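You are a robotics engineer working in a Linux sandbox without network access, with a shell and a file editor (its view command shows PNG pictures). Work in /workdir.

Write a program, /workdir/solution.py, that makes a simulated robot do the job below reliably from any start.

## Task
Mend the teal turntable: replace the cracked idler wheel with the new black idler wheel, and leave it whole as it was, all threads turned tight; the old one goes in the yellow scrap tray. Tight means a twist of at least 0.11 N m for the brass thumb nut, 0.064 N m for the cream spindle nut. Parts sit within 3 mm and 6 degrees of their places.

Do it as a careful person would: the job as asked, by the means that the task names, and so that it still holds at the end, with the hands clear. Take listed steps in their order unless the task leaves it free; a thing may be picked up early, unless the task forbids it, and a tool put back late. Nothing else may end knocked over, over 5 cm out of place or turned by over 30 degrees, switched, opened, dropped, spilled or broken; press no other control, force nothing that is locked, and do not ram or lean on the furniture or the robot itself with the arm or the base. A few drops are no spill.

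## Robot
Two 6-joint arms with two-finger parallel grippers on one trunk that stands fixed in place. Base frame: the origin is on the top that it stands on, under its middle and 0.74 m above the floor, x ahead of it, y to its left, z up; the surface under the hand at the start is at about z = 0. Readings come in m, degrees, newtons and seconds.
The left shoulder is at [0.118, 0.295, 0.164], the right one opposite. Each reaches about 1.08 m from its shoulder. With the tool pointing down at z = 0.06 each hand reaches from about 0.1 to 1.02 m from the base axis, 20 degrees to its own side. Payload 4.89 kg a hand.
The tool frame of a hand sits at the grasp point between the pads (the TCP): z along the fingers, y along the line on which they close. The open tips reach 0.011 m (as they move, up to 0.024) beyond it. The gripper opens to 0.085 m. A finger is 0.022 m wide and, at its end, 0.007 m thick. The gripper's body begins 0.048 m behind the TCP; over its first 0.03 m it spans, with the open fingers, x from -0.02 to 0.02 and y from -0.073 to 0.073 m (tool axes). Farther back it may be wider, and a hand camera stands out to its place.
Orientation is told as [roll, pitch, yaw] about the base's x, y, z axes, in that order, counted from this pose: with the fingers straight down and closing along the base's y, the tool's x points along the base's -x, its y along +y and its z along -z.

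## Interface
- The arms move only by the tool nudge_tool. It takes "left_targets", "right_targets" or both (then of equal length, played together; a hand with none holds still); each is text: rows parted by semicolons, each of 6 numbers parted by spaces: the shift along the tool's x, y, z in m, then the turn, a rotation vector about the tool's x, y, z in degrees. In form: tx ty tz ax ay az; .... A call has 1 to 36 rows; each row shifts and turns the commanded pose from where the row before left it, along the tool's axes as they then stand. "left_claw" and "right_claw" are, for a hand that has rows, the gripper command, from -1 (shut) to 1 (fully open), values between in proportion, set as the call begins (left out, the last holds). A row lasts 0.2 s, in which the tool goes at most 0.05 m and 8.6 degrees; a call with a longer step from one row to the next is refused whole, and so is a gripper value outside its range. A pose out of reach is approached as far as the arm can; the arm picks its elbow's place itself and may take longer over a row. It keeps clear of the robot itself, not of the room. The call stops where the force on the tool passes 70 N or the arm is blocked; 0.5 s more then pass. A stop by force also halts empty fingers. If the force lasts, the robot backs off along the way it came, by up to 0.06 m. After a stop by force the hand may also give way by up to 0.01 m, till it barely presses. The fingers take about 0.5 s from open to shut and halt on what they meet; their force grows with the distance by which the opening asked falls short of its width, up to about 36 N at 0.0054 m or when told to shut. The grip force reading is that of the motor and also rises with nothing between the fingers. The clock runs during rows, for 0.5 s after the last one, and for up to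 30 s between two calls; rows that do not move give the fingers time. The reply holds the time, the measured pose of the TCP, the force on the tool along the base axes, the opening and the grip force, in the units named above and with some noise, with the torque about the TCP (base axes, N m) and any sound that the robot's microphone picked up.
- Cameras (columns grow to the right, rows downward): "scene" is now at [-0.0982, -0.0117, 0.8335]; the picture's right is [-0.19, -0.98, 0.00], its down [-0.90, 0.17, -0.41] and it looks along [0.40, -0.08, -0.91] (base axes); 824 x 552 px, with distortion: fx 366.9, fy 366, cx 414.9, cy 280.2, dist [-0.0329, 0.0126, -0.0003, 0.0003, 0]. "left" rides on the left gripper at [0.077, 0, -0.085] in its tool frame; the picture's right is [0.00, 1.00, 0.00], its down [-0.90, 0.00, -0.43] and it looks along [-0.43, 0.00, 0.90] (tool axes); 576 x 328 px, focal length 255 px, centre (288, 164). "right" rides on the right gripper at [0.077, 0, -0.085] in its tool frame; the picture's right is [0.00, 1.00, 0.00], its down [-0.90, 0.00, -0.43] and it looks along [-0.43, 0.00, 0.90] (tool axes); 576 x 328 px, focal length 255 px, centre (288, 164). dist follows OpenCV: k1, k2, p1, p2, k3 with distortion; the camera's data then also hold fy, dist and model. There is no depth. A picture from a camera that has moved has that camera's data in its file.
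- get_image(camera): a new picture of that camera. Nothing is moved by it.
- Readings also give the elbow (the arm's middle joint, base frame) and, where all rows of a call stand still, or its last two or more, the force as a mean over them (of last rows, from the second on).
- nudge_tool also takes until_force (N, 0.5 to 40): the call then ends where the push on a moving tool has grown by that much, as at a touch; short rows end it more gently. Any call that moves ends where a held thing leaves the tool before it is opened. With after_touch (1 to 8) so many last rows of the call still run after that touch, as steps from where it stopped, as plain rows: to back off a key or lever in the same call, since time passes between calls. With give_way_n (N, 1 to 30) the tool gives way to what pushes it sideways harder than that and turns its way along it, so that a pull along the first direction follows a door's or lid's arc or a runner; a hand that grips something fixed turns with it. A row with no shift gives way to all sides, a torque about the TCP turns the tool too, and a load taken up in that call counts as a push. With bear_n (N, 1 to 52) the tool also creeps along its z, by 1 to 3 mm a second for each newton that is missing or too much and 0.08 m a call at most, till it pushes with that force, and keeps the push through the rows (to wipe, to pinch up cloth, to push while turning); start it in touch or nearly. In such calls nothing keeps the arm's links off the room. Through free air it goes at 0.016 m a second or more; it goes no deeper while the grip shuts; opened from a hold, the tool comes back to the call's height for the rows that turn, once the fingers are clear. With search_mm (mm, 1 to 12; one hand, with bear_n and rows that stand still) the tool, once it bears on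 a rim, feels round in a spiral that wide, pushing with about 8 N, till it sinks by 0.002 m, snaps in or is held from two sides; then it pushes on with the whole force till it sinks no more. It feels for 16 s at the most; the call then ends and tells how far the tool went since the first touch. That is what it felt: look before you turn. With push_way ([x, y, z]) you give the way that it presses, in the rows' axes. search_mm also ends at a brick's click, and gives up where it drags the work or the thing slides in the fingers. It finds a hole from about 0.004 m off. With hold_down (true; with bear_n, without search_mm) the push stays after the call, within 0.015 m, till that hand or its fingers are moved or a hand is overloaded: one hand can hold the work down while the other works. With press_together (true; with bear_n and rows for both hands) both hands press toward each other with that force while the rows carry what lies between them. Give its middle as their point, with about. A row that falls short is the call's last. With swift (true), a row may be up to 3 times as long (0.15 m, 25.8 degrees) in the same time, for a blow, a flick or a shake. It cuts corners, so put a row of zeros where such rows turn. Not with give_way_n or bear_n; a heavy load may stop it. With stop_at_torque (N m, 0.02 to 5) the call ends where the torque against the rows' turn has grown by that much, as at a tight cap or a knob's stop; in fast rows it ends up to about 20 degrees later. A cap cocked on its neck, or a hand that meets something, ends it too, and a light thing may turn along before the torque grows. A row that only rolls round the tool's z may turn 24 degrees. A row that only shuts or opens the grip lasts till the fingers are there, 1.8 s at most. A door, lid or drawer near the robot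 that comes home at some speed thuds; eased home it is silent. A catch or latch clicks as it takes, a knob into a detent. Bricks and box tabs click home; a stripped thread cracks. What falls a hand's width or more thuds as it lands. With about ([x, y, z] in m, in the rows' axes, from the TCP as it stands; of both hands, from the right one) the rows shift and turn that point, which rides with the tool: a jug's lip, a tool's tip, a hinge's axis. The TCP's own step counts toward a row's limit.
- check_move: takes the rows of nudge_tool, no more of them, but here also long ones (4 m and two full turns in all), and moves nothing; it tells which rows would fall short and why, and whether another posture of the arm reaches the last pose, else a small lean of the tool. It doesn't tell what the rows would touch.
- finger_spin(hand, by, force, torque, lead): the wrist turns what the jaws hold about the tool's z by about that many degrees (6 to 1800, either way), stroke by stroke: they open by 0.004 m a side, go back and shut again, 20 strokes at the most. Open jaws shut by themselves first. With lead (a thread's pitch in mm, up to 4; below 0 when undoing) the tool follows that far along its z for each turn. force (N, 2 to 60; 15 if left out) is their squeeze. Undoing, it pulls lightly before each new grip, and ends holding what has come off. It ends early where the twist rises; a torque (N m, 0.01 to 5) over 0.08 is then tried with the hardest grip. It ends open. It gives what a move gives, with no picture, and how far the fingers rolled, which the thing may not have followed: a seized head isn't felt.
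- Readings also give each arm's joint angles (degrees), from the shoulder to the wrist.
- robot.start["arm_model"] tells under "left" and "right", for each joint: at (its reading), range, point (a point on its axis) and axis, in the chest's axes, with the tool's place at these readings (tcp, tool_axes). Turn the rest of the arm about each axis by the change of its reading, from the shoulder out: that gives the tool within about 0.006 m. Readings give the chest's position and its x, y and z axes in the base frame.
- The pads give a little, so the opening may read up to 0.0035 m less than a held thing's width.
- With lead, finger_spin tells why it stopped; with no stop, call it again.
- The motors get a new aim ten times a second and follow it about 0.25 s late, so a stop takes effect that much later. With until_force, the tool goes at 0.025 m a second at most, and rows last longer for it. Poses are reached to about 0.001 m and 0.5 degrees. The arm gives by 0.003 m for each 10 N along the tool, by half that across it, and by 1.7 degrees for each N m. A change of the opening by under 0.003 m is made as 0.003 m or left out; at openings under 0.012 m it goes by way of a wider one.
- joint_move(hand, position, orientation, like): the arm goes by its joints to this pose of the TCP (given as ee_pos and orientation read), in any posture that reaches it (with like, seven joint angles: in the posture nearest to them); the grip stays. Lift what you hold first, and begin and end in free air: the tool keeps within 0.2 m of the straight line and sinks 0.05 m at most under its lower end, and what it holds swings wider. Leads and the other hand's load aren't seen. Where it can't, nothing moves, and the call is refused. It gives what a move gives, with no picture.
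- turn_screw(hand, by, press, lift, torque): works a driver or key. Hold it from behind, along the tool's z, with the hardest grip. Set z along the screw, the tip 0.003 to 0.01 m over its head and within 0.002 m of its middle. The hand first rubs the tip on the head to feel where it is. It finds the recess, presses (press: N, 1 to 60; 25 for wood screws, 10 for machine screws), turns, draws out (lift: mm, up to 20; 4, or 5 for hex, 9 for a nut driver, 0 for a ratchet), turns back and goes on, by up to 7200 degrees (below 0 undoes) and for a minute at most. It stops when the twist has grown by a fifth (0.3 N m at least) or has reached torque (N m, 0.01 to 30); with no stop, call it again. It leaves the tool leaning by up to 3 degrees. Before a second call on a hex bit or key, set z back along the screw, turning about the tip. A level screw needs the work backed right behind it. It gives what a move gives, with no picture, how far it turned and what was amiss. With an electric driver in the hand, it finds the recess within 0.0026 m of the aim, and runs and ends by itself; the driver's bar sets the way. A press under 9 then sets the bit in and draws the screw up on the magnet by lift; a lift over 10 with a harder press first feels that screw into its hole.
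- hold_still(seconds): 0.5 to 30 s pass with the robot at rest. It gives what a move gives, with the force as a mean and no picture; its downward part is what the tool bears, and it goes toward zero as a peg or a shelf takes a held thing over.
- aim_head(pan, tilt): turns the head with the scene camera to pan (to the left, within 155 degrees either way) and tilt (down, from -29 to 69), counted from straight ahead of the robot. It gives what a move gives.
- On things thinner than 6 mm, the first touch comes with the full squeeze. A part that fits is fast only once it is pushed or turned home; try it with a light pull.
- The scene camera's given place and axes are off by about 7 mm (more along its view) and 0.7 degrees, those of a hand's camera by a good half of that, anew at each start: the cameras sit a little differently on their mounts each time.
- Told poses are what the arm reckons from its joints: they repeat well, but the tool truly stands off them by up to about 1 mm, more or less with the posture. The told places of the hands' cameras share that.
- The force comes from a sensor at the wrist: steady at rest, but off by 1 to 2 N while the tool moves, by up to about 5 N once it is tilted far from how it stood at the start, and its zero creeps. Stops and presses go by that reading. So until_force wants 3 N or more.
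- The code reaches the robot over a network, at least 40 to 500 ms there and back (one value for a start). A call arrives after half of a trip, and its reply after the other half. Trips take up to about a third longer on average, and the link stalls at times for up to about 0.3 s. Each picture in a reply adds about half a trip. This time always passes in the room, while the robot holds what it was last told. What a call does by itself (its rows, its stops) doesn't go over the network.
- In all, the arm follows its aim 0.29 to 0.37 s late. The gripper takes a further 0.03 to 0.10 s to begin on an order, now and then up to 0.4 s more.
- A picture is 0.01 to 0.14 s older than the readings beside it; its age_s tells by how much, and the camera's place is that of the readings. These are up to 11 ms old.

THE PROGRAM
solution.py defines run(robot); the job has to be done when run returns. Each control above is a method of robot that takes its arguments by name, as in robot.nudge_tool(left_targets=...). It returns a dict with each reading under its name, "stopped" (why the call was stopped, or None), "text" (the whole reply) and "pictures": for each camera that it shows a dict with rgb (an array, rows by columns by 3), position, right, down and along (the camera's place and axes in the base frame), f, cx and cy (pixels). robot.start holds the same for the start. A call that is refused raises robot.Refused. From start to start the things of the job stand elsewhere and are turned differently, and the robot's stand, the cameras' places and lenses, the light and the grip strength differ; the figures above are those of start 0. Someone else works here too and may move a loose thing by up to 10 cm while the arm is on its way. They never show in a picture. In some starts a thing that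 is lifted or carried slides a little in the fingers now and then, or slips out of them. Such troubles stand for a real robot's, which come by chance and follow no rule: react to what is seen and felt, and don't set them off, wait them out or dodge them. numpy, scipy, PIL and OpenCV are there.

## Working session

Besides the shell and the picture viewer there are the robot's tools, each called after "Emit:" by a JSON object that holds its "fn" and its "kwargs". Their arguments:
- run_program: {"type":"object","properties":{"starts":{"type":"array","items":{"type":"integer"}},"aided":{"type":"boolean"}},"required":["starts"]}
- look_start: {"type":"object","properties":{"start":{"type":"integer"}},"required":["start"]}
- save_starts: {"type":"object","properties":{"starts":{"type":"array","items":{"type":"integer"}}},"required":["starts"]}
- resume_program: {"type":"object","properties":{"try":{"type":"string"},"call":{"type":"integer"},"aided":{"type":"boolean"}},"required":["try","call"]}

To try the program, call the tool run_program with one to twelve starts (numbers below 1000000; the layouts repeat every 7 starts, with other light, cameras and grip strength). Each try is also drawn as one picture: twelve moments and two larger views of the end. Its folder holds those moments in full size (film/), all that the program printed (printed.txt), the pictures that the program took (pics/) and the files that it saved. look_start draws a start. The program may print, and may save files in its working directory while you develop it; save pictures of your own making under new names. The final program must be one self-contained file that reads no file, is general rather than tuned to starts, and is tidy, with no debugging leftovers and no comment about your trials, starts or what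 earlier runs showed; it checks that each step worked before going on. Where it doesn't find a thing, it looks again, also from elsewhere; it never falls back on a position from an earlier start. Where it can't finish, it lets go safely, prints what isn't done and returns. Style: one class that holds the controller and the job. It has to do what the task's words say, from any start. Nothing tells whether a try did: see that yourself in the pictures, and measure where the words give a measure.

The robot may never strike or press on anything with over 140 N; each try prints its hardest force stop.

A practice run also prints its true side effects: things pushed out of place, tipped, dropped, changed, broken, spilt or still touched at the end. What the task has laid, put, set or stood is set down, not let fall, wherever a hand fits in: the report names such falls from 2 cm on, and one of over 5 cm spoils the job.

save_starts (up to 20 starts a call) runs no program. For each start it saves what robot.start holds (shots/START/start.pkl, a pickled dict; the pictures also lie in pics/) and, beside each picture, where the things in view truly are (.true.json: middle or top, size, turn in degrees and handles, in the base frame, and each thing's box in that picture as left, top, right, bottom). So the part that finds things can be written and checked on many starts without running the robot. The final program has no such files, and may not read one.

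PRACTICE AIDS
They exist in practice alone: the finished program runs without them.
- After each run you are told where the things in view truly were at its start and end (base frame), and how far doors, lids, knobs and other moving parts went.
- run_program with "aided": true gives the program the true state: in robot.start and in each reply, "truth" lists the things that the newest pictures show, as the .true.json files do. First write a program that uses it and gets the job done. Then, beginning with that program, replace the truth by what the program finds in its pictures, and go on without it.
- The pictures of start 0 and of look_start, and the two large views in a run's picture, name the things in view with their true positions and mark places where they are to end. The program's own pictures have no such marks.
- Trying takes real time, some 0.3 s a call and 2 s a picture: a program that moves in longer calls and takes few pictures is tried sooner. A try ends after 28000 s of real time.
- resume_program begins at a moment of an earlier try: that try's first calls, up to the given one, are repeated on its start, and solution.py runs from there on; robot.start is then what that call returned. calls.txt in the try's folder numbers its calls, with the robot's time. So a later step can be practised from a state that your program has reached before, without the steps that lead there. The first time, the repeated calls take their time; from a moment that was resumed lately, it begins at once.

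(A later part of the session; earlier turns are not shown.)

```bash
cd /workdir; cat dev/core.py | sed -n 1,460p
```

```text
"""Mends the teal turntable: takes it apart, swaps the idler wheel and builds it up again.

The left arm does the work. Everything is found by fitting its outline to the edges in the
pictures. A pose is (x, y, z of the foot, yaw in radians) in the base frame; lengths are in m.
"""
from types import SimpleNamespace

import cv2
import numpy as np
from scipy.ndimage import gaussian_filter1d
from scipy.spatial.transform import Rotation

# Colour mixes in which the inside of an outline is brighter than what lies round it.
DARK, LIGHT, CREAM = (-0.4, -0.4, -0.2), (0.35, 0.4, 0.25), (0.7, 0.0, -0.2)
RED, BLUE, BRASS, YELLOW = (0.7, -0.7, 0.0), (-0.7, 0.0, 0.7), (0.5, 0.2, -0.7), (0.3, 0.0, -0.3)
BROWN, TAN, STEEL = (1.2, -1.9, 0.55), (0.6, 0.1, 0.1), (-0.9, 0.6, 0.7)

UP = np.array([0.0, 0.0, 1.0])
STILL = np.zeros(6)
FINGERS_DOWN = np.diag([-1.0, 1.0, -1.0])
FULL_OPENING = 0.0853
LOOK_OPENING = 0.058
CRUISE = 0.162          # TCP height at which the fingers and a small part clear the turntable
WRIST_LIMIT = 165.0     # usable travel of the last joint to each side, degrees
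ARM_OFFSET = 0.135      # of the hand from the plane through the arm's first axis
DECK = 0.046
PITCH = 0.001           # of all three threads
THREAD = 0.006          # the length over which a tight nut is engaged
TRIES = 10


class TurntableMender:
    """The controller and the job."""

    class Mishap(RuntimeError):
        """Something went wrong that calls for another look and another try."""

    def __init__(self, robot):
        self.robot = robot
        self.reading = robot.start
        self.camera_fix = np.zeros(6)
        self.held = None
        self.mishaps = 0
        self.idle_twists = []
        self.describe_things()

    # ------------------------------------------------------------------ the job

    def run(self):
        steps = [
            ("find the turntable", self.get_ready),
            ("take off the cream spindle nut", lambda: self.take_off(self.spindle_nut)),
            ("take off the red centre ring", lambda: self.take_off(self.ring)),
            ("take off the platter", lambda: self.take_off(self.platter)),
            ("take off the first brass thumb nut", lambda: self.take_off(self.thumb_nuts[0])),
            ("take off the second brass thumb nut", lambda: self.take_off(self.thumb_nuts[1])),
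            ("take off the blue keeper bar", lambda: self.take_off(self.bar)),
            ("put the cracked wheel in the scrap tray", lambda: self.take_off(self.old_wheel)),
            ("fit the new wheel", lambda: self.put_on(self.new_wheel)),
            ("fit the blue keeper bar", lambda: self.put_on(self.bar)),
            ("screw on the first brass thumb nut", lambda: self.put_on(self.thumb_nuts[0])),
            ("screw on the second brass thumb nut", lambda: self.put_on(self.thumb_nuts[1])),
            ("fit the platter", lambda: self.put_on(self.platter)),
            ("fit the red centre ring", lambda: self.put_on(self.ring)),
            ("screw on the cream spindle nut", lambda: self.put_on(self.spindle_nut)),
        ]
        for number, (_, step) in enumerate(steps):
            try:
                self.mishaps = 0
                step()
            except (RuntimeError, self.robot.Refused) as trouble:
                print(f"Stopped: {trouble}. Not done: {'; '.join(name for name, _ in steps[number:])}.")
                break
        else:
            print("The turntable is mended.")
        self.withdraw()

    def get_ready(self):
        self.clear_right_arm()
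        self.choose_parking()
        scene = self.look("scene")
        for thing in (self.platter, self.tray, self.new_wheel):
            thing.pose = self.spot_from_afar(scene, thing)
        self.find_chassis(self.calibrate())

    def take_off(self, part):
        """Frees a part and sets it down in its place, until it is seen to lie there."""
        for _ in range(TRIES):
            try:
                if not self.held:
                    self.locate(part)
                    if self.is_parked(part):
                        return
                    self.take(part)
                self.park(part)
            except self.Mishap as mishap:
                self.recover(mishap)
        raise RuntimeError(f"the {part.name} could not be set aside")

    def put_on(self, part):
        """Brings a part to its seat and, if it is a nut, screws it tight, until it is seen to be home."""
        for _ in range(TRIES):
            try:
                if self.held:
                    self.insert(part)
                    continue
                if part is self.platter and not part.fitted:
                    self.locate_seat(part)
                self.locate(part)
                if self.is_home(part):
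                    return
                if part.fitted and not part.tight:
                    self.screw_tight(part)
                else:
                    self.take(part)
            except self.Mishap as mishap:
                self.recover(mishap)
        raise RuntimeError(f"the {part.name} would not go on")

    def recover(self, mishap):
        print(f"Trying again: {mishap}.")
        self.mishaps += 1
        try:
            self.rise(self.held.cruise if self.held else CRUISE)
        except self.Mishap as further:
            print(f"Then {further}.")

    def withdraw(self):
        """Sets down what is held, lets go and takes the hand well clear."""
        for way_out in (self.park, self.set_down):
            try:
                if self.held:
                    way_out(self.held)
            except (RuntimeError, self.robot.Refused) as trouble:
                print(f"While letting go, {trouble}.")
        self.held = None
        self.play([STILL] * 2, opening=self.reading["left_opening"] + 0.009)
        self.rise(0.3)

    # ------------------------------------------------------------------ the things

    def describe_things(self):
        """Outlines and measures. Seats and places on the deck are given from the spindle, with x
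        toward the tone arm and y away from the idler."""
        circle, box = self.circle, self.box

        def thing(name, outlines, **more):
            usual = dict(pose=None, symmetry=0, seat=None, fitted=False, twist=0, tight=False, parking=None,
                         on_deck=None, turn=0, cruise=CRUISE, twin=None)
            return SimpleNamespace(name=name, outline=np.vstack(outlines), **{**usual, **more})

        def drum(r, low, high, tone):
            return np.vstack([circle(r, high, -1, tone), circle(r, low, 1, tone)])

        def face(shape, *measures, tone):
            """A top face, whose near edge stands out against the part's own shaded wall."""
            return np.vstack([shape(*measures, -1, tone), shape(*measures, 1, np.add(tone, (0.1, 0.25, 0.1)))])

        self.mat = circle(0.0887, 0.042, 0, DARK)
        self.deck = box(-0.105, 0.181, -0.103, 0.103, DECK, 0, CREAM, 0.006)
        self.deck_with_platter = np.vstack([self.deck[np.linalg.norm(self.deck[:, :2], axis=1) > 0.125],
                                            circle(0.0887, 0.094, 0, DARK)])
        self.chassis = thing("turntable", [self.deck_with_platter], symmetry=2 * np.pi, floors=[0.0], height=DECK)
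        self.tray = thing("scrap tray", [box(-0.06, 0.06, -0.05, 0.05, 0.025, side, YELLOW, 0.01) for side in (0, -1)],
                          symmetry=np.pi, floors=[0.0], height=0.025)
        # tips: height of the fingertips over the foot; entry: height at which the foot meets its peg;
        # floors: heights at which the foot may rest; turn: degrees by which the grip avoids the neighbours.
        self.spindle_nut = thing(
            "cream spindle nut", [drum(0.0158, 0.001, 0.015, LIGHT), circle(0.012, 0.0183, 1, LIGHT)[::2]],
            width=0.032, height=0.018, tips=0.003, seat=(0, 0, 0.11), entry=0.124, twist=0.064,
            floors=[0.0, DECK, 0.094, 0.116])
        self.ring = thing(
            "red centre ring", [face(circle, 0.0189, 0.015, tone=RED), circle(0.0126, 0.015, 1, np.negative(RED))],
            width=0.038, height=0.015, tips=0.002, seat=(0, 0, 0.094), entry=0.11, floors=[0.0, DECK, 0.094])
        self.platter = thing(
            "platter", [self.mat, circle(0.0118, 0.0576, 0, LIGHT), circle(0.0196, 0.042, 1, LIGHT)],
            width=0.024, height=0.057, tips=0.044, seat=(0, 0, 0.052), entry=0.107, cruise=0.215, floors=[0.052, 0.0])
        self.thumb_nuts = [thing(
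            "brass thumb nut", [face(circle, 0.0095, 0.012, tone=BRASS), circle(0.0033, 0.012, 0, DARK)],
            width=0.02, height=0.012, tips=0.002, seat=(x, -0.0668, 0.0745), entry=0.085, twist=0.11, on_deck=place,
            floors=[DECK, 0.0, 0.062, 0.08]) for x, place in ((0.032, (0.072, 0.066)), (-0.032, (0.032, 0.072)))]
        self.bar = thing(
            "blue keeper bar", [face(box, -0.0397, 0.0397, -0.0079, 0.0079, 0.006, tone=BLUE)],
            width=0.016, height=0.006, tips=0.0008, seat=(0, -0.0668, 0.0685), entry=0.085, symmetry=np.pi,
            on_deck=(-0.045, 0.072), floors=[DECK, 0.0, 0.0685])
        brown_tyre = np.vstack([circle(0.0217, 0.0102, -1, BROWN), circle(0.0217, 0.0102, 1, TAN)])
        self.old_wheel, self.new_wheel = [thing(
            name, [tyre, circle(0.0158, 0.0093, 0, disc), face(circle, 0.0079, 0.016, tone=BRASS)],
            width=0.044, height=0.016, tips=0.001, seat=(0, -0.0668, 0.052), entry=0.069, turn=45, floors=floors,
            on_deck=(-0.07, 0.0))
            for name, tyre, disc, floors in (
                ("cracked idler wheel", brown_tyre, STEEL, [0.004, 0.0, DECK, 0.052]),
                ("black idler wheel", drum(0.0217, 0.0012, 0.0102, DARK), LIGHT, [0.016, 0.0, DECK, 0.052]))]
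        for part in (self.spindle_nut, self.ring, self.platter, *self.thumb_nuts, self.bar, self.old_wheel):
            part.fitted = True
        for one, other in (self.thumb_nuts, (self.old_wheel, self.new_wheel)):
            one.twin, other.twin = other, one

    def on_chassis(self, x, y, z):
        """The pose of a place that is given in the turntable's own axes."""
        pose = self.chassis.pose
        return np.r_[pose[:2] + Rotation.from_rotvec(UP * pose[3]).apply([x, y, 0])[:2], z, pose[3]]

    def seat(self, part):
        return self.on_chassis(*part.seat)

    def is_seated(self, part):
        """Whether the part's measured pose is on its seat; a nut may stand anywhere on its thread."""
        off = part.pose - self.seat(part)
        square = not part.symmetry or abs(np.sin(off[3])) < 0.06
        return square and np.linalg.norm(off[:2]) < 0.0025 and -0.002 < off[2] < (THREAD + 0.003 if part.twist else 0.002)

    def is_home(self, part):
        return part.fitted and (not part.twist or part.tight and part.pose[2] < part.seat[2] + 0.0025)

    def is_parked(self, part):
        if part.fitted or part.parking is None:
            return False
        if part is self.old_wheel:
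            self.locate(self.tray)
            off = Rotation.from_rotvec(-UP * self.tray.pose[3]).apply(part.pose[:3] - self.tray.pose[:3])
            return np.all(np.abs(off) < [0.04, 0.03, 0.008])
        return np.linalg.norm(part.pose[:2] - part.parking[:2]) < 0.02 and abs(part.pose[2] - part.parking[2]) < 0.004

    def grip_yaw(self, part, pose):
        """The hand's yaw, in degrees, for a part at this pose; round loose parts get another one after a mishap."""
        on_deck = self.chassis.pose is not None and np.linalg.norm(pose[:2] - self.chassis.pose[:2]) < 0.13
        yaw = np.degrees(pose[3]) if part.symmetry else np.degrees(self.chassis.pose[3]) + part.turn if on_deck else -90.0
        if not part.symmetry and not self.held and self.mishaps > 1 and np.linalg.norm((pose - self.seat(part))[:2]) > 0.005:
            yaw += (0, 90, 45, 135)[(self.mishaps - 1) % 4]
        yaw = (yaw + 140) % 180 - 140
        return yaw if self.wrist_can(yaw, pose) else yaw + 180

    def grip_point(self, part):
        return part.pose[:3] + UP * (part.tips + self.tip(part.width))

    # ------------------------------------------------------------------ handling

    def take(self, part):
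        """Gets a part into the hand and up to the carrying height."""
        self.straddle(part)
        if part.fitted and part.twist:
            self.unscrew(part)
        else:
            self.grip(part)
        self.held = part
        self.lift(part)

    def straddle(self, part):
        """Lowers the open fingers round a part."""
        point, yaw = self.grip_point(part), self.grip_yaw(part, part.pose)
        self.travel(point, yaw, opening=part.width + (0.009 if part.turn else 0.012))
        above = point + UP * (part.height - part.tips + 0.003)
        if not self.approach(above, yaw) or self.feel_down(self.tcp[2] - point[2], 5, 0.004):
            raise self.Mishap(f"the fingers touched something before they were round the {part.name}")

    def grip(self, part):
        """Shuts the fingers on a part and notes where it is in the hand."""
        self.play([STILL] * 2, opening=0)
        if not self.grips(part):
            self.release(part)
            raise self.Mishap(f"the fingers missed the {part.name}")
        part.offset = (part.pose[:3] - self.tcp) @ self.axes * [1, 0, 1]

    def grips(self, part):
        return -0.004 < self.reading["left_opening"] - part.width < 0.002 and self.reading["left_grip_force"] > 8

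    def release(self, part):
        self.held = None
        self.play([STILL] * 2, opening=part.width + 0.009)
        self.shift(UP * (part.height - part.tips + 0.004), step=0.01)

    def lift(self, part):
        """Draws the held part gently off what it sits on and up to the carrying height."""
        on_peg = np.linalg.norm(part.pose[:2] - self.seat(part)[:2]) < 0.01
        start = self.tcp[2]
        part.fitted = part.tight = False
        if not self.shift(UP * max(part.entry - part.pose[2] + 0.003 if on_peg else 0.0, 0.012), 0.003, until_force=10):
            self.feel_down(max(self.tcp[2] - start, 0.001), 4, 0.002)
            self.release(part)
            raise self.Mishap(f"the {part.name} is held fast")
        self.rise(part.cruise)

    def check_hold(self, part):
        """Looks whether the held part has slid down in the fingers, and allows for it."""
        view = self.look()
        view.discs = []
        pose, quality = self.fit([view], part.outline, part.pose, [0.0004, 0.0004, 0.005, 0], 16)
        if quality > 0.4 and abs(pose[2] - part.pose[2]) > 0.0015:
            part.offset = part.offset + UP * (pose[2] - part.pose[2]) @ self.axes
            self.follow(part)

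    def hand_for(self, part, point, yaw):
        """Where the TCP has to be for the held part's foot to be at a point."""
        return point[:3] - self.tool_axes(yaw) @ part.offset

    def park(self, part):
        """Sets the held part down in its place on the table, on the deck or in the tray."""
        if part is self.old_wheel:
            self.locate(self.tray)
            part.parking = self.tray.pose + [0, 0, 0.004, 0]
        elif part.on_deck:
            if self.mishaps:
                self.locate_seat(part)
            part.parking = self.on_chassis(*part.on_deck, DECK)
        self.travel(part.parking, self.grip_yaw(part, part.parking), part.cruise)
        self.check_hold(part)
        self.set_down(part, part.parking[2])

    def set_down(self, part, floor=None):
        """Lowers the held part until it rests, on this floor if one is given, and lets go of it."""
        gap = part.pose[2] - (floor or 0.0)
        rests = self.feel_down(max(gap - 0.01, 0.001), 5, 0.005) or self.feel_down(0.018, 3, 0.002)
        if floor is not None and (not rests or part.pose[2] > floor + 0.009):
            raise self.Mishap(f"the {part.name} did not come to rest in its place")
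        self.release(part)

    def insert(self, part):
        """Puts the held part on its peg and lets go of it there; if it does not go on, sets it aside again."""
        for _ in range(2):
            if self.lower_home(part):
                part.fitted = True
                return self.release(part)
            self.lift(part)
        self.park(part)

    def lower_home(self, part):
        """Brings the held part over its peg and feels down; true if it comes to rest at the right height."""
        if part is not self.platter:
            self.locate_seat(part)
        seat = self.seat(part)
        home, yaw = seat[2] + (THREAD if part.twist else 0), self.grip_yaw(part, seat)
        if part is self.platter:
            self.travel(seat, yaw, part.cruise)
        self.check_hold(part)
        if not (self.approach(self.hand_for(part, np.r_[seat[:2], part.entry + 0.004], yaw), yaw)
                and self.feel_down(part.pose[2] - home + 0.005, 6, 0.003 if part is self.platter else 0.0015)):
            return False
        if part.pose[2] > home + 0.002:
            self.check_hold(part)
        if part.pose[2] > home + 0.0025:
            self.play([STILL] * 2, bear_n=8, search_mm=3)
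        return part.pose[2] < home + 0.0025

    # ------------------------------------------------------------------ threads

    def regrip(self, nut, wrist):
        """Opens, winds the wrist back to this angle and grips the nut at its present height."""
        self.play([STILL] + self.roll_rows(self.wrist - wrist), opening=nut.width + 0.008)
        self.idle_twists.append(self.reading["left_torque"][2])
        rise = self.grip_point(nut)[2] - self.tcp[2]
        if abs(rise) > 0.0013:
            self.shift(UP * rise)
        self.grip(nut)

    def turn_nut(self, nut, degrees, pace=24, **options):
        """Turns the gripped nut clockwise (below 0: undoes it), following the thread; gives the turn made."""
        before = self.wrist
        degrees = np.clip(degrees, before - WRIST_LIMIT, before + WRIST_LIMIT)
        self.play(self.roll_rows(degrees, PITCH * degrees / 360, pace), **options)
        turned = before - self.wrist
        nut.pose[2] = np.clip(nut.pose[2] - PITCH * turned / 360, nut.seat[2], nut.seat[2] + THREAD)
        return turned

    def comes_off(self, nut):
        """Pulls lightly at the gripped nut and tells whether it follows."""
        before = self.tcp[2]
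        return self.shift(UP * 0.005, 0.0007, until_force=5) and self.tcp[2] > before + 0.002

    def unscrew(self, nut):
        for _ in range(14):
            self.regrip(nut, -WRIST_LIMIT)
            self.turn_nut(nut, -2 * WRIST_LIMIT)
            if nut.pose[2] > nut.seat[2] + THREAD - 0.0003 and self.comes_off(nut):
                return self.follow(nut)
        self.release(nut)
        raise RuntimeError(f"the {nut.name} does not come off")

    def screw_tight(self, nut):
        """Screws down a nut that sits on its stud; if its thread does not catch, lifts it off again."""
        self.straddle(nut)
        turned, caught = 0.0, False
        for stroke in range(14):
            self.regrip(nut, WRIST_LIMIT)
            if stroke == 0 and nut.pose[2] > nut.seat[2] + 0.003:
                turned += self.turn_nut(nut, 2 * WRIST_LIMIT, bear_n=4)
            else:
                pace = 24 if nut.pose[2] > nut.seat[2] + 0.002 else 9.3
                turned += self.turn_nut(nut, 2 * WRIST_LIMIT, pace, stop_at_torque=0.07)
            if self.reading["stopped"] and self.tighten(nut):
                nut.tight = True
                break
            if turned > 600 and not caught:
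                if self.comes_off(nut):
                    self.held = nut
                    return self.lift(nut)
                caught = True
        self.release(nut)

    def tighten(self, nut):
        """Turns the gripped nut on in small steps; true once its twist is above what is asked, beyond doubt."""
        if self.wrist < 75 - WRIST_LIMIT:
            self.regrip(nut, 0)
        zero, twists = np.mean(self.idle_twists[-6:]), []
        while len(twists) < 6 or len(twists) < 24 and max(twists) > 0.04:
            self.turn_nut(nut, 3)
            twists.append(self.reading["left_torque"][2] - zero)
            if sum(twist > nut.twist + 0.035 for twist in twists) == 2 or twists[-1] > nut.twist + 0.1:
                return True
        return False

    # ------------------------------------------------------------------ finding

    def spot_from_afar(self, scene, thing):
        found = self.spot(scene, thing, np.array([0.25, 0.0, 0.0, 0.0]), 0.5, thing.floors[:1], np.pi, least=0.45)
        return next(filter(self.can_reach, found), None)

    def choose_parking(self):
        """Picks bare patches of table for the platter, the ring and the spindle nut: within easy reach,
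        a berth apart, and well to the left of where the work goes on."""
        for place, height in (([0.29, -0.02], 0.36), ([0.3, 0.08], 0.42), ([0.36, -0.1], 0.5)):
            self.travel(self.arm_base("left") + place, 0, height)
            xy, room = self.free_table(self.look())
            for part, least, wanted, berth in ((self.platter, 0.1, 0.11, 0.135), (self.ring, 0.04, 0.08, 0.07),
                                               (self.spindle_nut, 0.04, 0.08, 0.07)):
                free = room > least
                if not free.any():
                    break
                best = xy[free][np.argmax(xy[free] @ [-0.3, 1.0] + 15 * np.minimum(room[free], wanted))]
                part.parking = np.r_[best, 0, 0]
                room[np.linalg.norm(xy - best, axis=-1) < berth] = 0
            else:
                return
        raise RuntimeError("there is no room on the table to set the parts aside")

    def free_table(self, view):
        """A grid of places before the left arm, each with its distance from anything but bare table,
        which is known by having the commonest hue."""
        base, cell = self.arm_base("left"), 0.005
        xy = base + np.stack(np.meshgrid(np.arange(0.1, 0.65, cell), np.arange(-0.35, 0.35, cell)), -1)
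        ground = np.dstack([xy, np.zeros(xy.shape[:2])])
        uv = self.project(view, ground).astype(np.float32)
        rgb = cv2.remap(cv2.blur(view.rgb, (3, 3)), uv[..., 0], uv[..., 1], cv2.INTER_LINEAR) + 4
        hue, seen = np.log(rgb[..., ::2] / rgb[..., 1:2]), self.in_sight(view, ground)
        samples = hue[seen][::11]
        table = samples[np.argmax(np.sum(np.linalg.norm(samples[:, None] - samples, axis=-1) < 0.07, axis=1))]
        bare = cv2.medianBlur(np.uint8(seen & (np.linalg.norm(hue - table, axis=-1) < 0.13)), 3)
        room = cv2.distanceTransform(np.pad(bare, 1), cv2.DIST_L2, 5)[1:-1, 1:-1] * cell
        return xy, room * (np.linalg.norm(xy - base, axis=-1) > 0.305)

    def calibrate(self):
        """Finds how the hand camera sits on its mount, from views of the platter's mat, and gives these."""
        for guess, yaw, height in self.places_to_look(self.platter):
            self.travel(guess, yaw, max(height, 0.24))
            found = self.spot(self.look(), self.platter, guess, 0.15, self.platter.floors[:1], least=0.0)
            if not found:
                continue
            views = []
            for yaw, off in ((-90, [0, 0, 0.22]), (-90, [0, 0, CRUISE]), (0, [0, 0, CRUISE]), (90, [0, 0, CRUISE]),
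                             (90, [0.02, 0.02, 0.22])):
```

```bash
cd /workdir; cat dev/core.py | sed -n 461,900p
```

```text
                self.go((np.r_[found[0][:2], 0] + off, yaw))
                views.append(self.look())
            start = np.r_[found[0][:2], self.platter.seat[2], 0]
            self.platter.pose, quality = self.fit(views, self.mat, start, [0.02, 0.02, 0, 0], 16, calibrate=True)
            if quality > 0.85:
                return views
            self.camera_fix = np.zeros(6)
        raise RuntimeError("the platter was not found")

    def find_chassis(self, views):
        """Finds which way the turntable faces under its platter."""
        fits = [self.fit(views, self.chassis.outline, pose + [0, 0, 0, flip], [0.001, 0.001, 0, 0.05], 8)
                for view in views[:3] for pose in self.spot(view, self.chassis, self.platter.pose, 0.002, [0.0], np.pi)
                for flip in (0, np.pi)]
        if not fits:
            raise RuntimeError("the turntable's deck was not found")
        self.chassis.pose = max(fits, key=lambda fit: fit[1])[0]

    def places_to_look(self, thing):
        """Poses, with a yaw and a height for the hand: where the thing was last seen, where the scene
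        camera sees it, and then all over the bench."""
        if thing.pose is not None:
            last, yaw = thing.pose.copy(), self.grip_yaw(thing, thing.pose)
            yield last, self.other_yaw(yaw, last), CRUISE
            yield last, yaw, CRUISE
            yield last, 60.0, 0.25
        pose = self.spot_from_afar(self.look("scene"), thing)
        if pose is not None:
            yield pose, self.grip_yaw(thing, pose), 0.25
        for x, y in ((0.2, 0.05), (0.33, 0.3), (0.36, 0.5), (0.2, -0.2), (0.05, -0.28)):
            for yaw in (-60.0, 60.0):
                yield np.array([x, y, 0, 0 if thing.pose is None else thing.pose[3]]), yaw, 0.3

    def locate(self, thing):
        """Finds a thing and measures its pose from two views above it."""
        if thing.fitted:
            views, guess = self.locate_seat(thing), self.seat(thing)
            if thing.twist and thing.pose is not None:
                guess[2] = thing.pose[2]
            thing.pose = guess
            thing.fitted = self.measure(thing, views, guess) and self.is_seated(thing)
            if thing.fitted:
                return
        for guess, yaw, height in self.places_to_look(thing):
            self.travel(guess, yaw, height, None if self.held else LOOK_OPENING)
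            view = self.look()
            wide = 0.6 if thing is self.chassis else np.pi
            for radius, floors, swing in ((0.012, [guess[2]], 0.1), (0.85 * height, thing.floors, wide)):
                for pose in filter(self.can_reach, self.spot(view, thing, guess, radius, floors, swing)[:2]):
                    if self.measure(thing, self.two_views(pose, self.grip_yaw(thing, pose), view), pose):
                        thing.fitted = thing.seat is not None and self.is_seated(thing)
                        return
        raise RuntimeError(f"the {thing.name} was not found")

    def measure(self, thing, views, guess):
        """Fits a thing's pose to the views; false if they do not show it there."""
        spread = np.array([0.004, 0.004, 0.004, 0.1 * bool(thing.symmetry)])
        pose, quality = self.fit(views, thing.outline, guess, spread, 8)
        if quality < 0.6:
            return False
        floor = min(thing.floors, key=lambda z: abs(z - pose[2]))
        resting, as_resting = self.fit(views, thing.outline, np.r_[pose[:2], floor, pose[3]], spread * [1, 1, 0, 1], 2.5)
        thing.pose = resting if abs(floor - pose[2]) < 0.002 and as_resting > quality - 0.12 else pose
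        return True

    def locate_seat(self, part):
        """Measures the turntable anew from two views above a part's seat, and gives these views."""
        self.chassis.outline = self.deck_with_platter if self.platter.fitted else self.deck
        for least in (0.78, 0.6, 0.5):
            seat = self.seat(part)
            views = self.two_views(seat, self.grip_yaw(part, seat))
            pose, quality = self.fit(views, self.chassis.outline, self.chassis.pose, [0.005, 0.005, 0.001, 0.05], 16)
            if quality > least:
                self.chassis.pose = pose
                return views
            self.locate(self.chassis)
        raise RuntimeError("the turntable was not found")

    def other_yaw(self, yaw, point):
        """A yaw a quarter turn from this one."""
        return yaw - 90 if yaw > -45 and self.wrist_can(yaw - 90, point) else yaw + 90

    def two_views(self, pose, yaw, first=None):
        """Two pictures from above a pose, a quarter turn apart, the last at this yaw; `first` is the
        picture just taken, which serves if it is from the right place."""
        if first is None or np.linalg.norm(self.tcp - np.r_[pose[:2], CRUISE]) > 0.015 or abs(self.yaw - yaw) < 60:
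            self.travel(pose, self.other_yaw(yaw, pose), opening=None if self.held else LOOK_OPENING)
            first = self.look()
        self.travel(pose, yaw)
        return [first, self.look()]

    def spot(self, view, thing, centre, radius, floors, swing=0.0, least=0.55):
        """The poses, best first, at which a view shows the thing, within a radius and a swing of yaw of a pose."""
        size = np.linalg.norm(thing.outline[:, :2], axis=1).max()
        scale = view.f[0] / np.linalg.norm(view.pos - np.r_[centre[:2], floors[0] + thing.height])
        blur = np.clip(size * scale / 16, 1.0, 5.0)
        pitch = 1.4 * blur / scale
        line = np.arange(-np.ceil(radius / pitch), np.ceil(radius / pitch) + 1) * pitch
        grid = np.stack(np.meshgrid(line, line), -1).reshape(-1, 2)
        grid = grid[np.linalg.norm(grid, axis=1) < radius + pitch] + centre[:2]
        swing = min(swing, thing.symmetry / 2)
        yaws = centre[3] + np.linspace(-swing, swing, 1 + 2 * int(np.ceil(swing * size / pitch / 2)))
        rows = thing.outline[np.linspace(0, len(thing.outline) - 1, 64).astype(int)]
        smooth = cv2.GaussianBlur(view.rgb, (0, 0), blur)
        fields = {}
        for tone in set(map(tuple, rows[:, 10:])):
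            slope = np.dstack(np.gradient(smooth @ np.float32(tone))[::-1])
            fields[tone] = slope / (np.linalg.norm(slope, axis=2, keepdims=True) + np.float32(2.5 / blur))
        trials = []
        for z in floors:
            for yaw in yaws:
                score = self.agreement(view, fields, rows, np.c_[grid, np.full(len(grid), z)], yaw)
                trials += [(score[i], np.r_[grid[i], z, yaw]) for i in np.argsort(-score)[:40]]
        found, tried = [], []
        for score, pose in sorted(trials, key=lambda trial: -trial[0]):
            if len(tried) == 6 or score < 0.2:
                break
            if any(np.linalg.norm(pose[:3] - other[:3]) < 0.4 * size for other in tried):
                continue
            tried.append(pose)
            spread = [3 * pitch, 3 * pitch, 0.002 if view.tool else 0.03, 3 * pitch / size * bool(thing.symmetry)]
            pose, quality = self.fit([view], thing.outline, pose, spread, 3 * blur)
            twin = thing.twin and (self.seat(thing.twin) if thing.twin.fitted and self.chassis.pose is not None else thing.twin.pose)
            if quality >= least and (twin is None or np.linalg.norm(pose[:2] - twin[:2]) > 0.7 * thing.width):
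                found.append((quality + score, pose))
        return [pose for _, pose in sorted(found, key=lambda entry: -entry[0])]

    def agreement(self, view, fields, rows, places, yaw):
        """For each place, how well the picture's slopes run across an outline that stands there."""
        total, count = np.zeros(len(places)), np.zeros(len(places))
        for row, p, t, n in zip(rows, *self.placed(rows, np.array([0, 0, 0, yaw]))):
            points = places + p
            uv = self.project(view, points)
            along = self.project(view, points + 1e-4 * t) - uv
            inward = np.c_[along[:, 1], -along[:, 0]] / (np.linalg.norm(along, axis=1, keepdims=True) + 1e-9)
            used = (row[9] * ((view.pos - points) @ n) >= 0) & np.all((uv > 0) & (uv < np.array(view.rgb.shape[1::-1]) - 1), 1)
            column, line = np.rint(uv[used]).astype(int).T
            total[used] += np.sum(fields[tuple(row[10:])][line, column] * inward[used], 1)
            count += used
        return total / np.maximum(count, 0.4 * len(rows))

    # ------------------------------------------------------------------ outlines

    @staticmethod
    def circle(r, z, side, tone):
        """Rows of point, tangent, outward normal, side (1 near, -1 far, 0 all) and inner tone."""
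        n = int(np.clip(r / 0.0004, 20, 120))
        a = (np.arange(n) + 0.5) * 2 * np.pi / n
        c, s, o = np.cos(a), np.sin(a), np.zeros(n)
        return np.c_[r * c, r * s, o + z, -s, c, o, c, s, o, o + side, np.tile(tone, (n, 1))]

    @staticmethod
    def box(x0, x1, y0, y1, z, side, tone, pitch=0.002):
        """The same rows for a level rectangle, without its corners."""
        corners = np.array([[x0, y0, z], [x1, y0, z], [x1, y1, z], [x0, y1, z]])
        rows = []
        for a, b in zip(corners, np.roll(corners, -1, 0)):
            length = np.linalg.norm(b - a)
            t = (b - a) / length
            rows += [np.r_[a + t * d, t, t[1], -t[0], 0, side, tone] for d in np.arange(pitch, length - pitch / 2, pitch)]
        return np.array(rows)

    @staticmethod
    def placed(outline, pose):
        """An outline's points, tangents and normals at a pose."""
        turn = Rotation.from_rotvec(UP * pose[3]).as_matrix()
        return outline[:, :3] @ turn.T + pose[:3], outline[:, 3:6] @ turn.T, outline[:, 6:9] @ turn.T

    # ------------------------------------------------------------------ seeing

    def look(self, camera="left"):
        picture = self.robot.get_image(camera=camera)["pictures"][camera]
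        view = SimpleNamespace(
            rgb=picture["rgb"].astype(np.float32), told_pos=np.array(picture["position"], float),
            told_axes=np.array([picture["right"], picture["down"], picture["along"]], float),
            f=np.array([picture["f"], picture.get("fy", picture["f"])]),
            centre=np.array([picture["cx"], picture["cy"]]) - 0.5, dist=picture.get("dist"), tool=None)
        if camera != "left":
            return self.mount(view, np.zeros(6))
        view.tool, view.opening = (self.tcp, self.axes), self.reading["left_opening"]
        view.discs = []
        if self.held:
            size = np.linalg.norm(self.held.outline[:, :2], axis=1).max()
            view.discs += [(self.held.pose[:3] + UP * z, size + 0.001) for z in (0, self.held.height)]
        return self.mount(view, self.camera_fix)

    @staticmethod
    def mount(view, fix):
        """Sets a view's camera from its told place and the correction `fix` (shift, turn)."""
        view.pos = view.told_pos + fix[:3] @ view.told_axes
        view.axes = Rotation.from_rotvec(fix[3:]).as_matrix().T @ view.told_axes
        return view

    @staticmethod
    def project(view, points):
        q = (points - view.pos) @ view.axes.T
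        uv = q[..., :2] / np.maximum(q[..., 2:], 1e-3)
        if view.dist is not None:
            r2 = np.minimum(np.sum(uv ** 2, -1, keepdims=True), 2.5)
            uv = uv * (1 + r2 * (view.dist[0] + r2 * view.dist[1]))
        return uv * view.f + view.centre

    def in_sight(self, view, points):
        """Which points lie in the picture and not behind the fingers or the held part."""
        uv = self.project(view, points)
        seen = np.all((uv > 3) & (uv < np.array(view.rgb.shape[1::-1]) - 4), -1)
        if view.tool is None:
            return seen
        for centre, radius in view.discs:
            share = (view.pos[2] - centre[2]) / np.maximum(view.pos[2] - points[..., 2:], 1e-3)
            off = view.pos + share * (points - view.pos) - centre
            seen &= (share[..., 0] > 1) | (np.linalg.norm(off, axis=-1) > radius)
        tcp, axes = view.tool
        eye, p = (view.pos - tcp) @ axes, (points - tcp) @ axes
        tip, inner = self.tip(view.opening), view.opening / 2 - 0.001
        for back in (-0.001, 0.006, 0.014, 0.024, 0.036, 0.05, 0.07):
            share = (tip - back - eye[2]) / np.maximum(p[..., 2] - eye[2], 1e-3)
            x, y = eye[0] + share * (p[..., 0] - eye[0]), np.abs(eye[1] + share * (p[..., 1] - eye[1]))
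            seen &= ~((share < 1.02) & (np.abs(x) < (0.021 if back > 0.03 else 0.013))
                      & (y > (0 if back > 0.06 else inner)) & (y < inner + 0.011 + 0.7 * back))
        return seen

    def edges(self, view, outline, pose, reach):
        """Looks across the outline for the picture's edges, up to `reach` pixels to each side."""
        p, t, n = self.placed(outline, pose)
        ray = view.pos - p
        facing = np.sum(n * ray, 1) / np.linalg.norm(ray, axis=1)
        used = np.flatnonzero(self.in_sight(view, p) & ((outline[:, 9] == 0) | (outline[:, 9] * facing > 0.02)))
        if len(used) == 0:
            return used, np.zeros((0, 2)), np.zeros((0, 2)), np.zeros(0)
        uv = self.project(view, p[used])
        along = self.project(view, p[used] + 1e-4 * t[used]) - uv
        along /= np.linalg.norm(along, axis=1, keepdims=True) + 1e-9
        across = np.c_[along[:, 1], -along[:, 0]]
        across *= np.sign(np.sum(across * (self.project(view, p[used] + 1e-4 * n[used]) - uv), 1))[:, None]
        steps = np.arange(-reach - 1.5, reach + 1.51, 0.25)
        profile = 0
        for k in (-1, 0, 1):
            m = (uv[:, None] + steps[:, None] * across[:, None] + k * along[:, None]).astype(np.float32)
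            profile = profile + cv2.remap(view.rgb, m[..., 0], m[..., 1], cv2.INTER_CUBIC, borderMode=cv2.BORDER_REPLICATE)
        slope = gaussian_filter1d(profile, 2.0, axis=1, order=1) * 4 / 3
        strength = -np.einsum("nsc,nc->ns", slope, outline[used, 10:])
        peak = (strength[:, 1:-1] > strength[:, :-2]) & (strength[:, 1:-1] >= strength[:, 2:])
        merit = peak * strength[:, 1:-1] * np.exp(-0.5 * (steps[1:-1] / reach) ** 2) * (np.abs(steps[1:-1]) < reach + 0.5)
        i, k = np.argmax(merit, 1) + 1, np.arange(len(used))
        a, b, c = strength[k, i - 1], strength[k, i], strength[k, i + 1]
        offset = steps[i] + 0.25 * np.clip(0.5 * (a - c) / np.minimum(a - 2 * b + c, -1e-6), -1, 1)
        return used, uv + offset[:, None] * across, across, np.clip((b - 1.5) / 6, 0, 1) * (merit.max(1) > 0)

    def fit(self, views, outline, pose, spread, reach=4.0, calibrate=False):
        """Moves an outline onto the edges in the views; `spread` says how far each pose value may go.

        Gives the pose and the share of the outline in sight that lies on an edge."""
        pose, spread = np.array(pose, float), np.array(spread, float)
        free = np.flatnonzero(spread > 0)
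        start, scale = pose[free], spread[free]
        if calibrate:
            start, scale = np.r_[start, np.zeros(6)], np.r_[scale, 0.004, 0.004, 0.008, [0.007] * 3]
        x = np.zeros(len(start))

        def apply(x):
            values = start + x * scale
            pose[free] = values[:len(free)]
            if calibrate:
                self.camera_fix = values[len(free):]
                for view in views:
                    self.mount(view, self.camera_fix)

        def misses(x):
            apply(x)
            points = self.placed(outline, pose)[0]
            return np.concatenate([np.sum((self.project(view, points[used]) - uv) * across, 1)
                                   for view, (used, uv, across, _) in zip(views, found)])

        apply(x)
        for width in [w for w in (16.0, 8.0, 4.0, 2.5) if w <= reach] + [1.5, 1.5]:
            found = [self.edges(view, outline, pose, width) for view in views]
            trust = np.concatenate([entry[3] for entry in found])
            if trust.sum() < 5:
                return pose, 0.0
            miss = misses(x)
            slope = np.stack([(misses(x + 1e-3 * e) - miss) * 1e3 for e in np.eye(len(x))], 1)
            step = np.zeros(len(x))
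            for soft in (1.0, 0.6, 0.4, 0.3, 0.25, 0.25):
                weight = trust / (1 + ((miss + slope @ step) / (soft * width)) ** 2) ** 2 / (0.3 * width) ** 2
                step = -np.linalg.solve((slope.T * weight) @ slope + np.eye(len(x)), (slope.T * weight) @ miss + x)
            x = x + step
            apply(x)
        on_edge = (np.abs(misses(x)) < 0.8) * np.minimum(2 * trust, 1)
        return pose, float(on_edge.sum() / max(len(on_edge), 0.2 * len(outline) * len(views)))

    # ------------------------------------------------------------------ moving

    @property
    def tcp(self):
        return np.array(self.reading["left_ee_pos"], float)

    @property
    def axes(self):
        return self.tool_axes(*self.reading["left_orientation"][::-1])

    @property
    def wrist(self):
        return self.reading["left_joint angles"][-1]

    @property
    def yaw(self):
        """The hand's yaw in degrees, counted on through whole turns as the wrist is wound."""
        yaw = self.reading["left_orientation"][2]
        return yaw + 360 * round((self.wrist - self.reading["left_joint angles"][0] - yaw) / 360)

    @property
    def force(self):
        return np.array(self.reading.get("left_mean force", self.reading["left_ft_force"]), float)

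    @staticmethod
    def tool_axes(yaw, pitch=0.0, roll=0.0):
        return Rotation.from_euler("xyz", [roll, pitch, yaw], degrees=True).as_matrix() @ FINGERS_DOWN

    @staticmethod
    def tip(opening):
        """How far the fingertips reach beyond the TCP at this opening."""
        return float(np.interp(opening, [0.016, 0.032, 0.044, 0.06, 0.085], [0.0243, 0.0233, 0.022, 0.019, 0.011]))

    def arm_base(self, hand):
        """Where an arm's first, upright axis meets the table."""
        start = self.robot.start
        return np.array(start["arm_model"][hand]["point"][0][:2]) + start["chest position"][:2]

    def can_reach(self, point):
        """Whether the left hand gets over a point, clear of the robot's own column."""
        return 0.2 < np.linalg.norm(point[:2] - self.arm_base("left")) < 0.9 and np.linalg.norm(point[:2]) > 0.1

    def wrist_can(self, yaw, point):
        """Whether the last joint reaches this yaw over a point, given how the arm is swung there."""
        out = point[:2] - self.arm_base("left")
        swing = np.degrees(np.arctan2(out[1], out[0]) + np.arcsin(min(ARM_OFFSET / np.linalg.norm(out), 1.0)))
        return abs(yaw - swing) < WRIST_LIMIT - 5

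    def play(self, rows, opening=None, hand="left", **options):
        """Runs rows on a hand, in as many calls as it takes; false if a call was stopped."""
        if opening is not None:
            options[hand + "_claw"] = float(np.clip(2 * opening / FULL_OPENING - 1, -1, 1))
        for first in range(0, len(rows), 36):
            options[hand + "_targets"] = "; ".join(" ".join(f"{v:.6f}" for v in row) for row in rows[first:first + 36])
            self.reading = self.robot.nudge_tool(**options)
            if self.held:
                self.follow(self.held)
            if self.reading["stopped"]:
                return False
        return True

    def follow(self, part):
        """Keeps the held part's pose up to date and notices when it is gone."""
        part.pose = np.r_[self.tcp + self.axes @ part.offset, np.radians(self.yaw)]
        if not self.grips(part):
            self.held = None
            raise self.Mishap(f"the {part.name} slipped out of the fingers")

    @staticmethod
    def line_rows(start, axes, end, end_axes, step=0.048):
        """Rows for a straight move with an even turn."""
        turn = Rotation.from_matrix(axes.T @ end_axes).as_rotvec(degrees=True)
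        n = int(max(1, np.ceil(np.linalg.norm(end - start) / step), np.ceil(np.linalg.norm(turn) / 8.4)))
        return [np.r_[(end - start) / n @ axes @ Rotation.from_rotvec(turn * k / n, degrees=True).as_matrix(), turn / n]
                for k in range(n)]

    @staticmethod
    def roll_rows(degrees, advance=0.0, pace=24):
        """Rows that turn the hand clockwise, seen from above, while it advances along its fingers."""
        n = int(max(1, np.ceil(abs(degrees) / pace)))
        return [np.array([0, 0, advance, 0, 0, degrees]) / n] * n

    def go(self, *stops, opening=None):
        """Moves the hand, fingers down, through (point, yaw) stops and lets it settle."""
        point, axes, yaw, rows = self.tcp, self.axes, self.yaw, []
        for end, end_yaw in stops:
            on_the_way = min(8.0 * np.ceil(np.linalg.norm(end - point) / 0.048), 120.0)
            beforehand = np.sign(yaw - end_yaw) * max(abs(yaw - end_yaw) - on_the_way, 0.0)
            if beforehand:
                rows += self.roll_rows(beforehand)
                axes = axes @ Rotation.from_rotvec(UP * beforehand, degrees=True).as_matrix()
            rows += self.line_rows(point, axes, end, self.tool_axes(end_yaw))
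            point, axes, yaw = end, self.tool_axes(end_yaw), end_yaw
        self.play(rows + [STILL], opening)
        if np.linalg.norm(self.tcp - point) > 0.006 or abs(self.yaw - yaw) > 4:
            raise self.Mishap("the hand did not get to its place")

    def shift(self, by, step=0.048, rest=0, **options):
        n = int(max(1, np.ceil(np.linalg.norm(by) / step)))
        return self.play([np.r_[by @ self.tool_axes(self.yaw) / n, 0, 0, 0]] * n + [STILL] * rest, **options)

    def rise(self, height):
        self.shift(UP * max(height - self.tcp[2], 0.0), rest=1)

    def feel_down(self, depth, force, step):
        """Lowers the hand by up to this depth; true if it touched something."""
        return not self.shift(-UP * depth, step, until_force=force)

    def travel(self, to, yaw, height=CRUISE, opening=None):
        """Goes to above a place: up, across, round the robot's column and the arm's own base, and down."""
        start, end = self.tcp, np.r_[to[:2], height]
        level = max(start[2], height)
        stops = [(np.r_[start[:2], level], self.yaw)] if start[2] < level - 0.003 else []
        way = end[:2] - start[:2]
        for centre, room in ((np.zeros(2), 0.2), (self.arm_base("left"), 0.275)):
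            share = (centre - start[:2]) @ way / (way @ way + 1e-9)
            out = start[:2] + share * way - centre
            if 0.1 < share < 0.9 and np.linalg.norm(way) > 0.15 and np.linalg.norm(out) < room + 0.04:
                stops.append((np.r_[centre + out * room / np.linalg.norm(out), level], self.yaw + share * (yaw - self.yaw)))
        if np.linalg.norm(way) > 0.03 and level > height + 0.003:
            stops.append((np.r_[end[:2], level], yaw))
        self.go(*stops, (end, yaw), opening=opening)

    def approach(self, point, yaw):
        """Feels down to just above a point, then settles truly onto it; false if something is in the way."""
        if self.tcp[2] > point[2] + 0.008 and self.feel_down(self.tcp[2] - point[2] - 0.004, 6, 0.005):
            return False
        for _ in range(4):
            self.go((point + UP * 0.004, yaw), (point, yaw))
            if np.linalg.norm((self.tcp - point)[:2]) < 0.00035 and abs(self.yaw - yaw) < 0.45:
                break
        return True

    def clear_right_arm(self):
        """Swings the idle right arm, high over everything, round to the robot's back."""
        base = self.arm_base("right")
        point, axes = np.array(self.reading["right_ee_pos"]), self.tool_axes(*self.reading["right_orientation"][::-1])
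        stops = [(np.r_[point[:2], 0.45], axes)]
        for yaw in (0, -40, -80, -120):
            stops.append((np.r_[base, 0] + Rotation.from_rotvec(UP * yaw, degrees=True).apply([0.45, 0.127, 0.45]),
                          self.tool_axes(yaw)))
        rows = []
        for end, end_axes in stops:
            rows += self.line_rows(point, axes, end, end_axes)
            point, axes = end, end_axes
        if not self.play(rows, hand="right"):
            raise RuntimeError("the right arm could not be moved out of the way")
```

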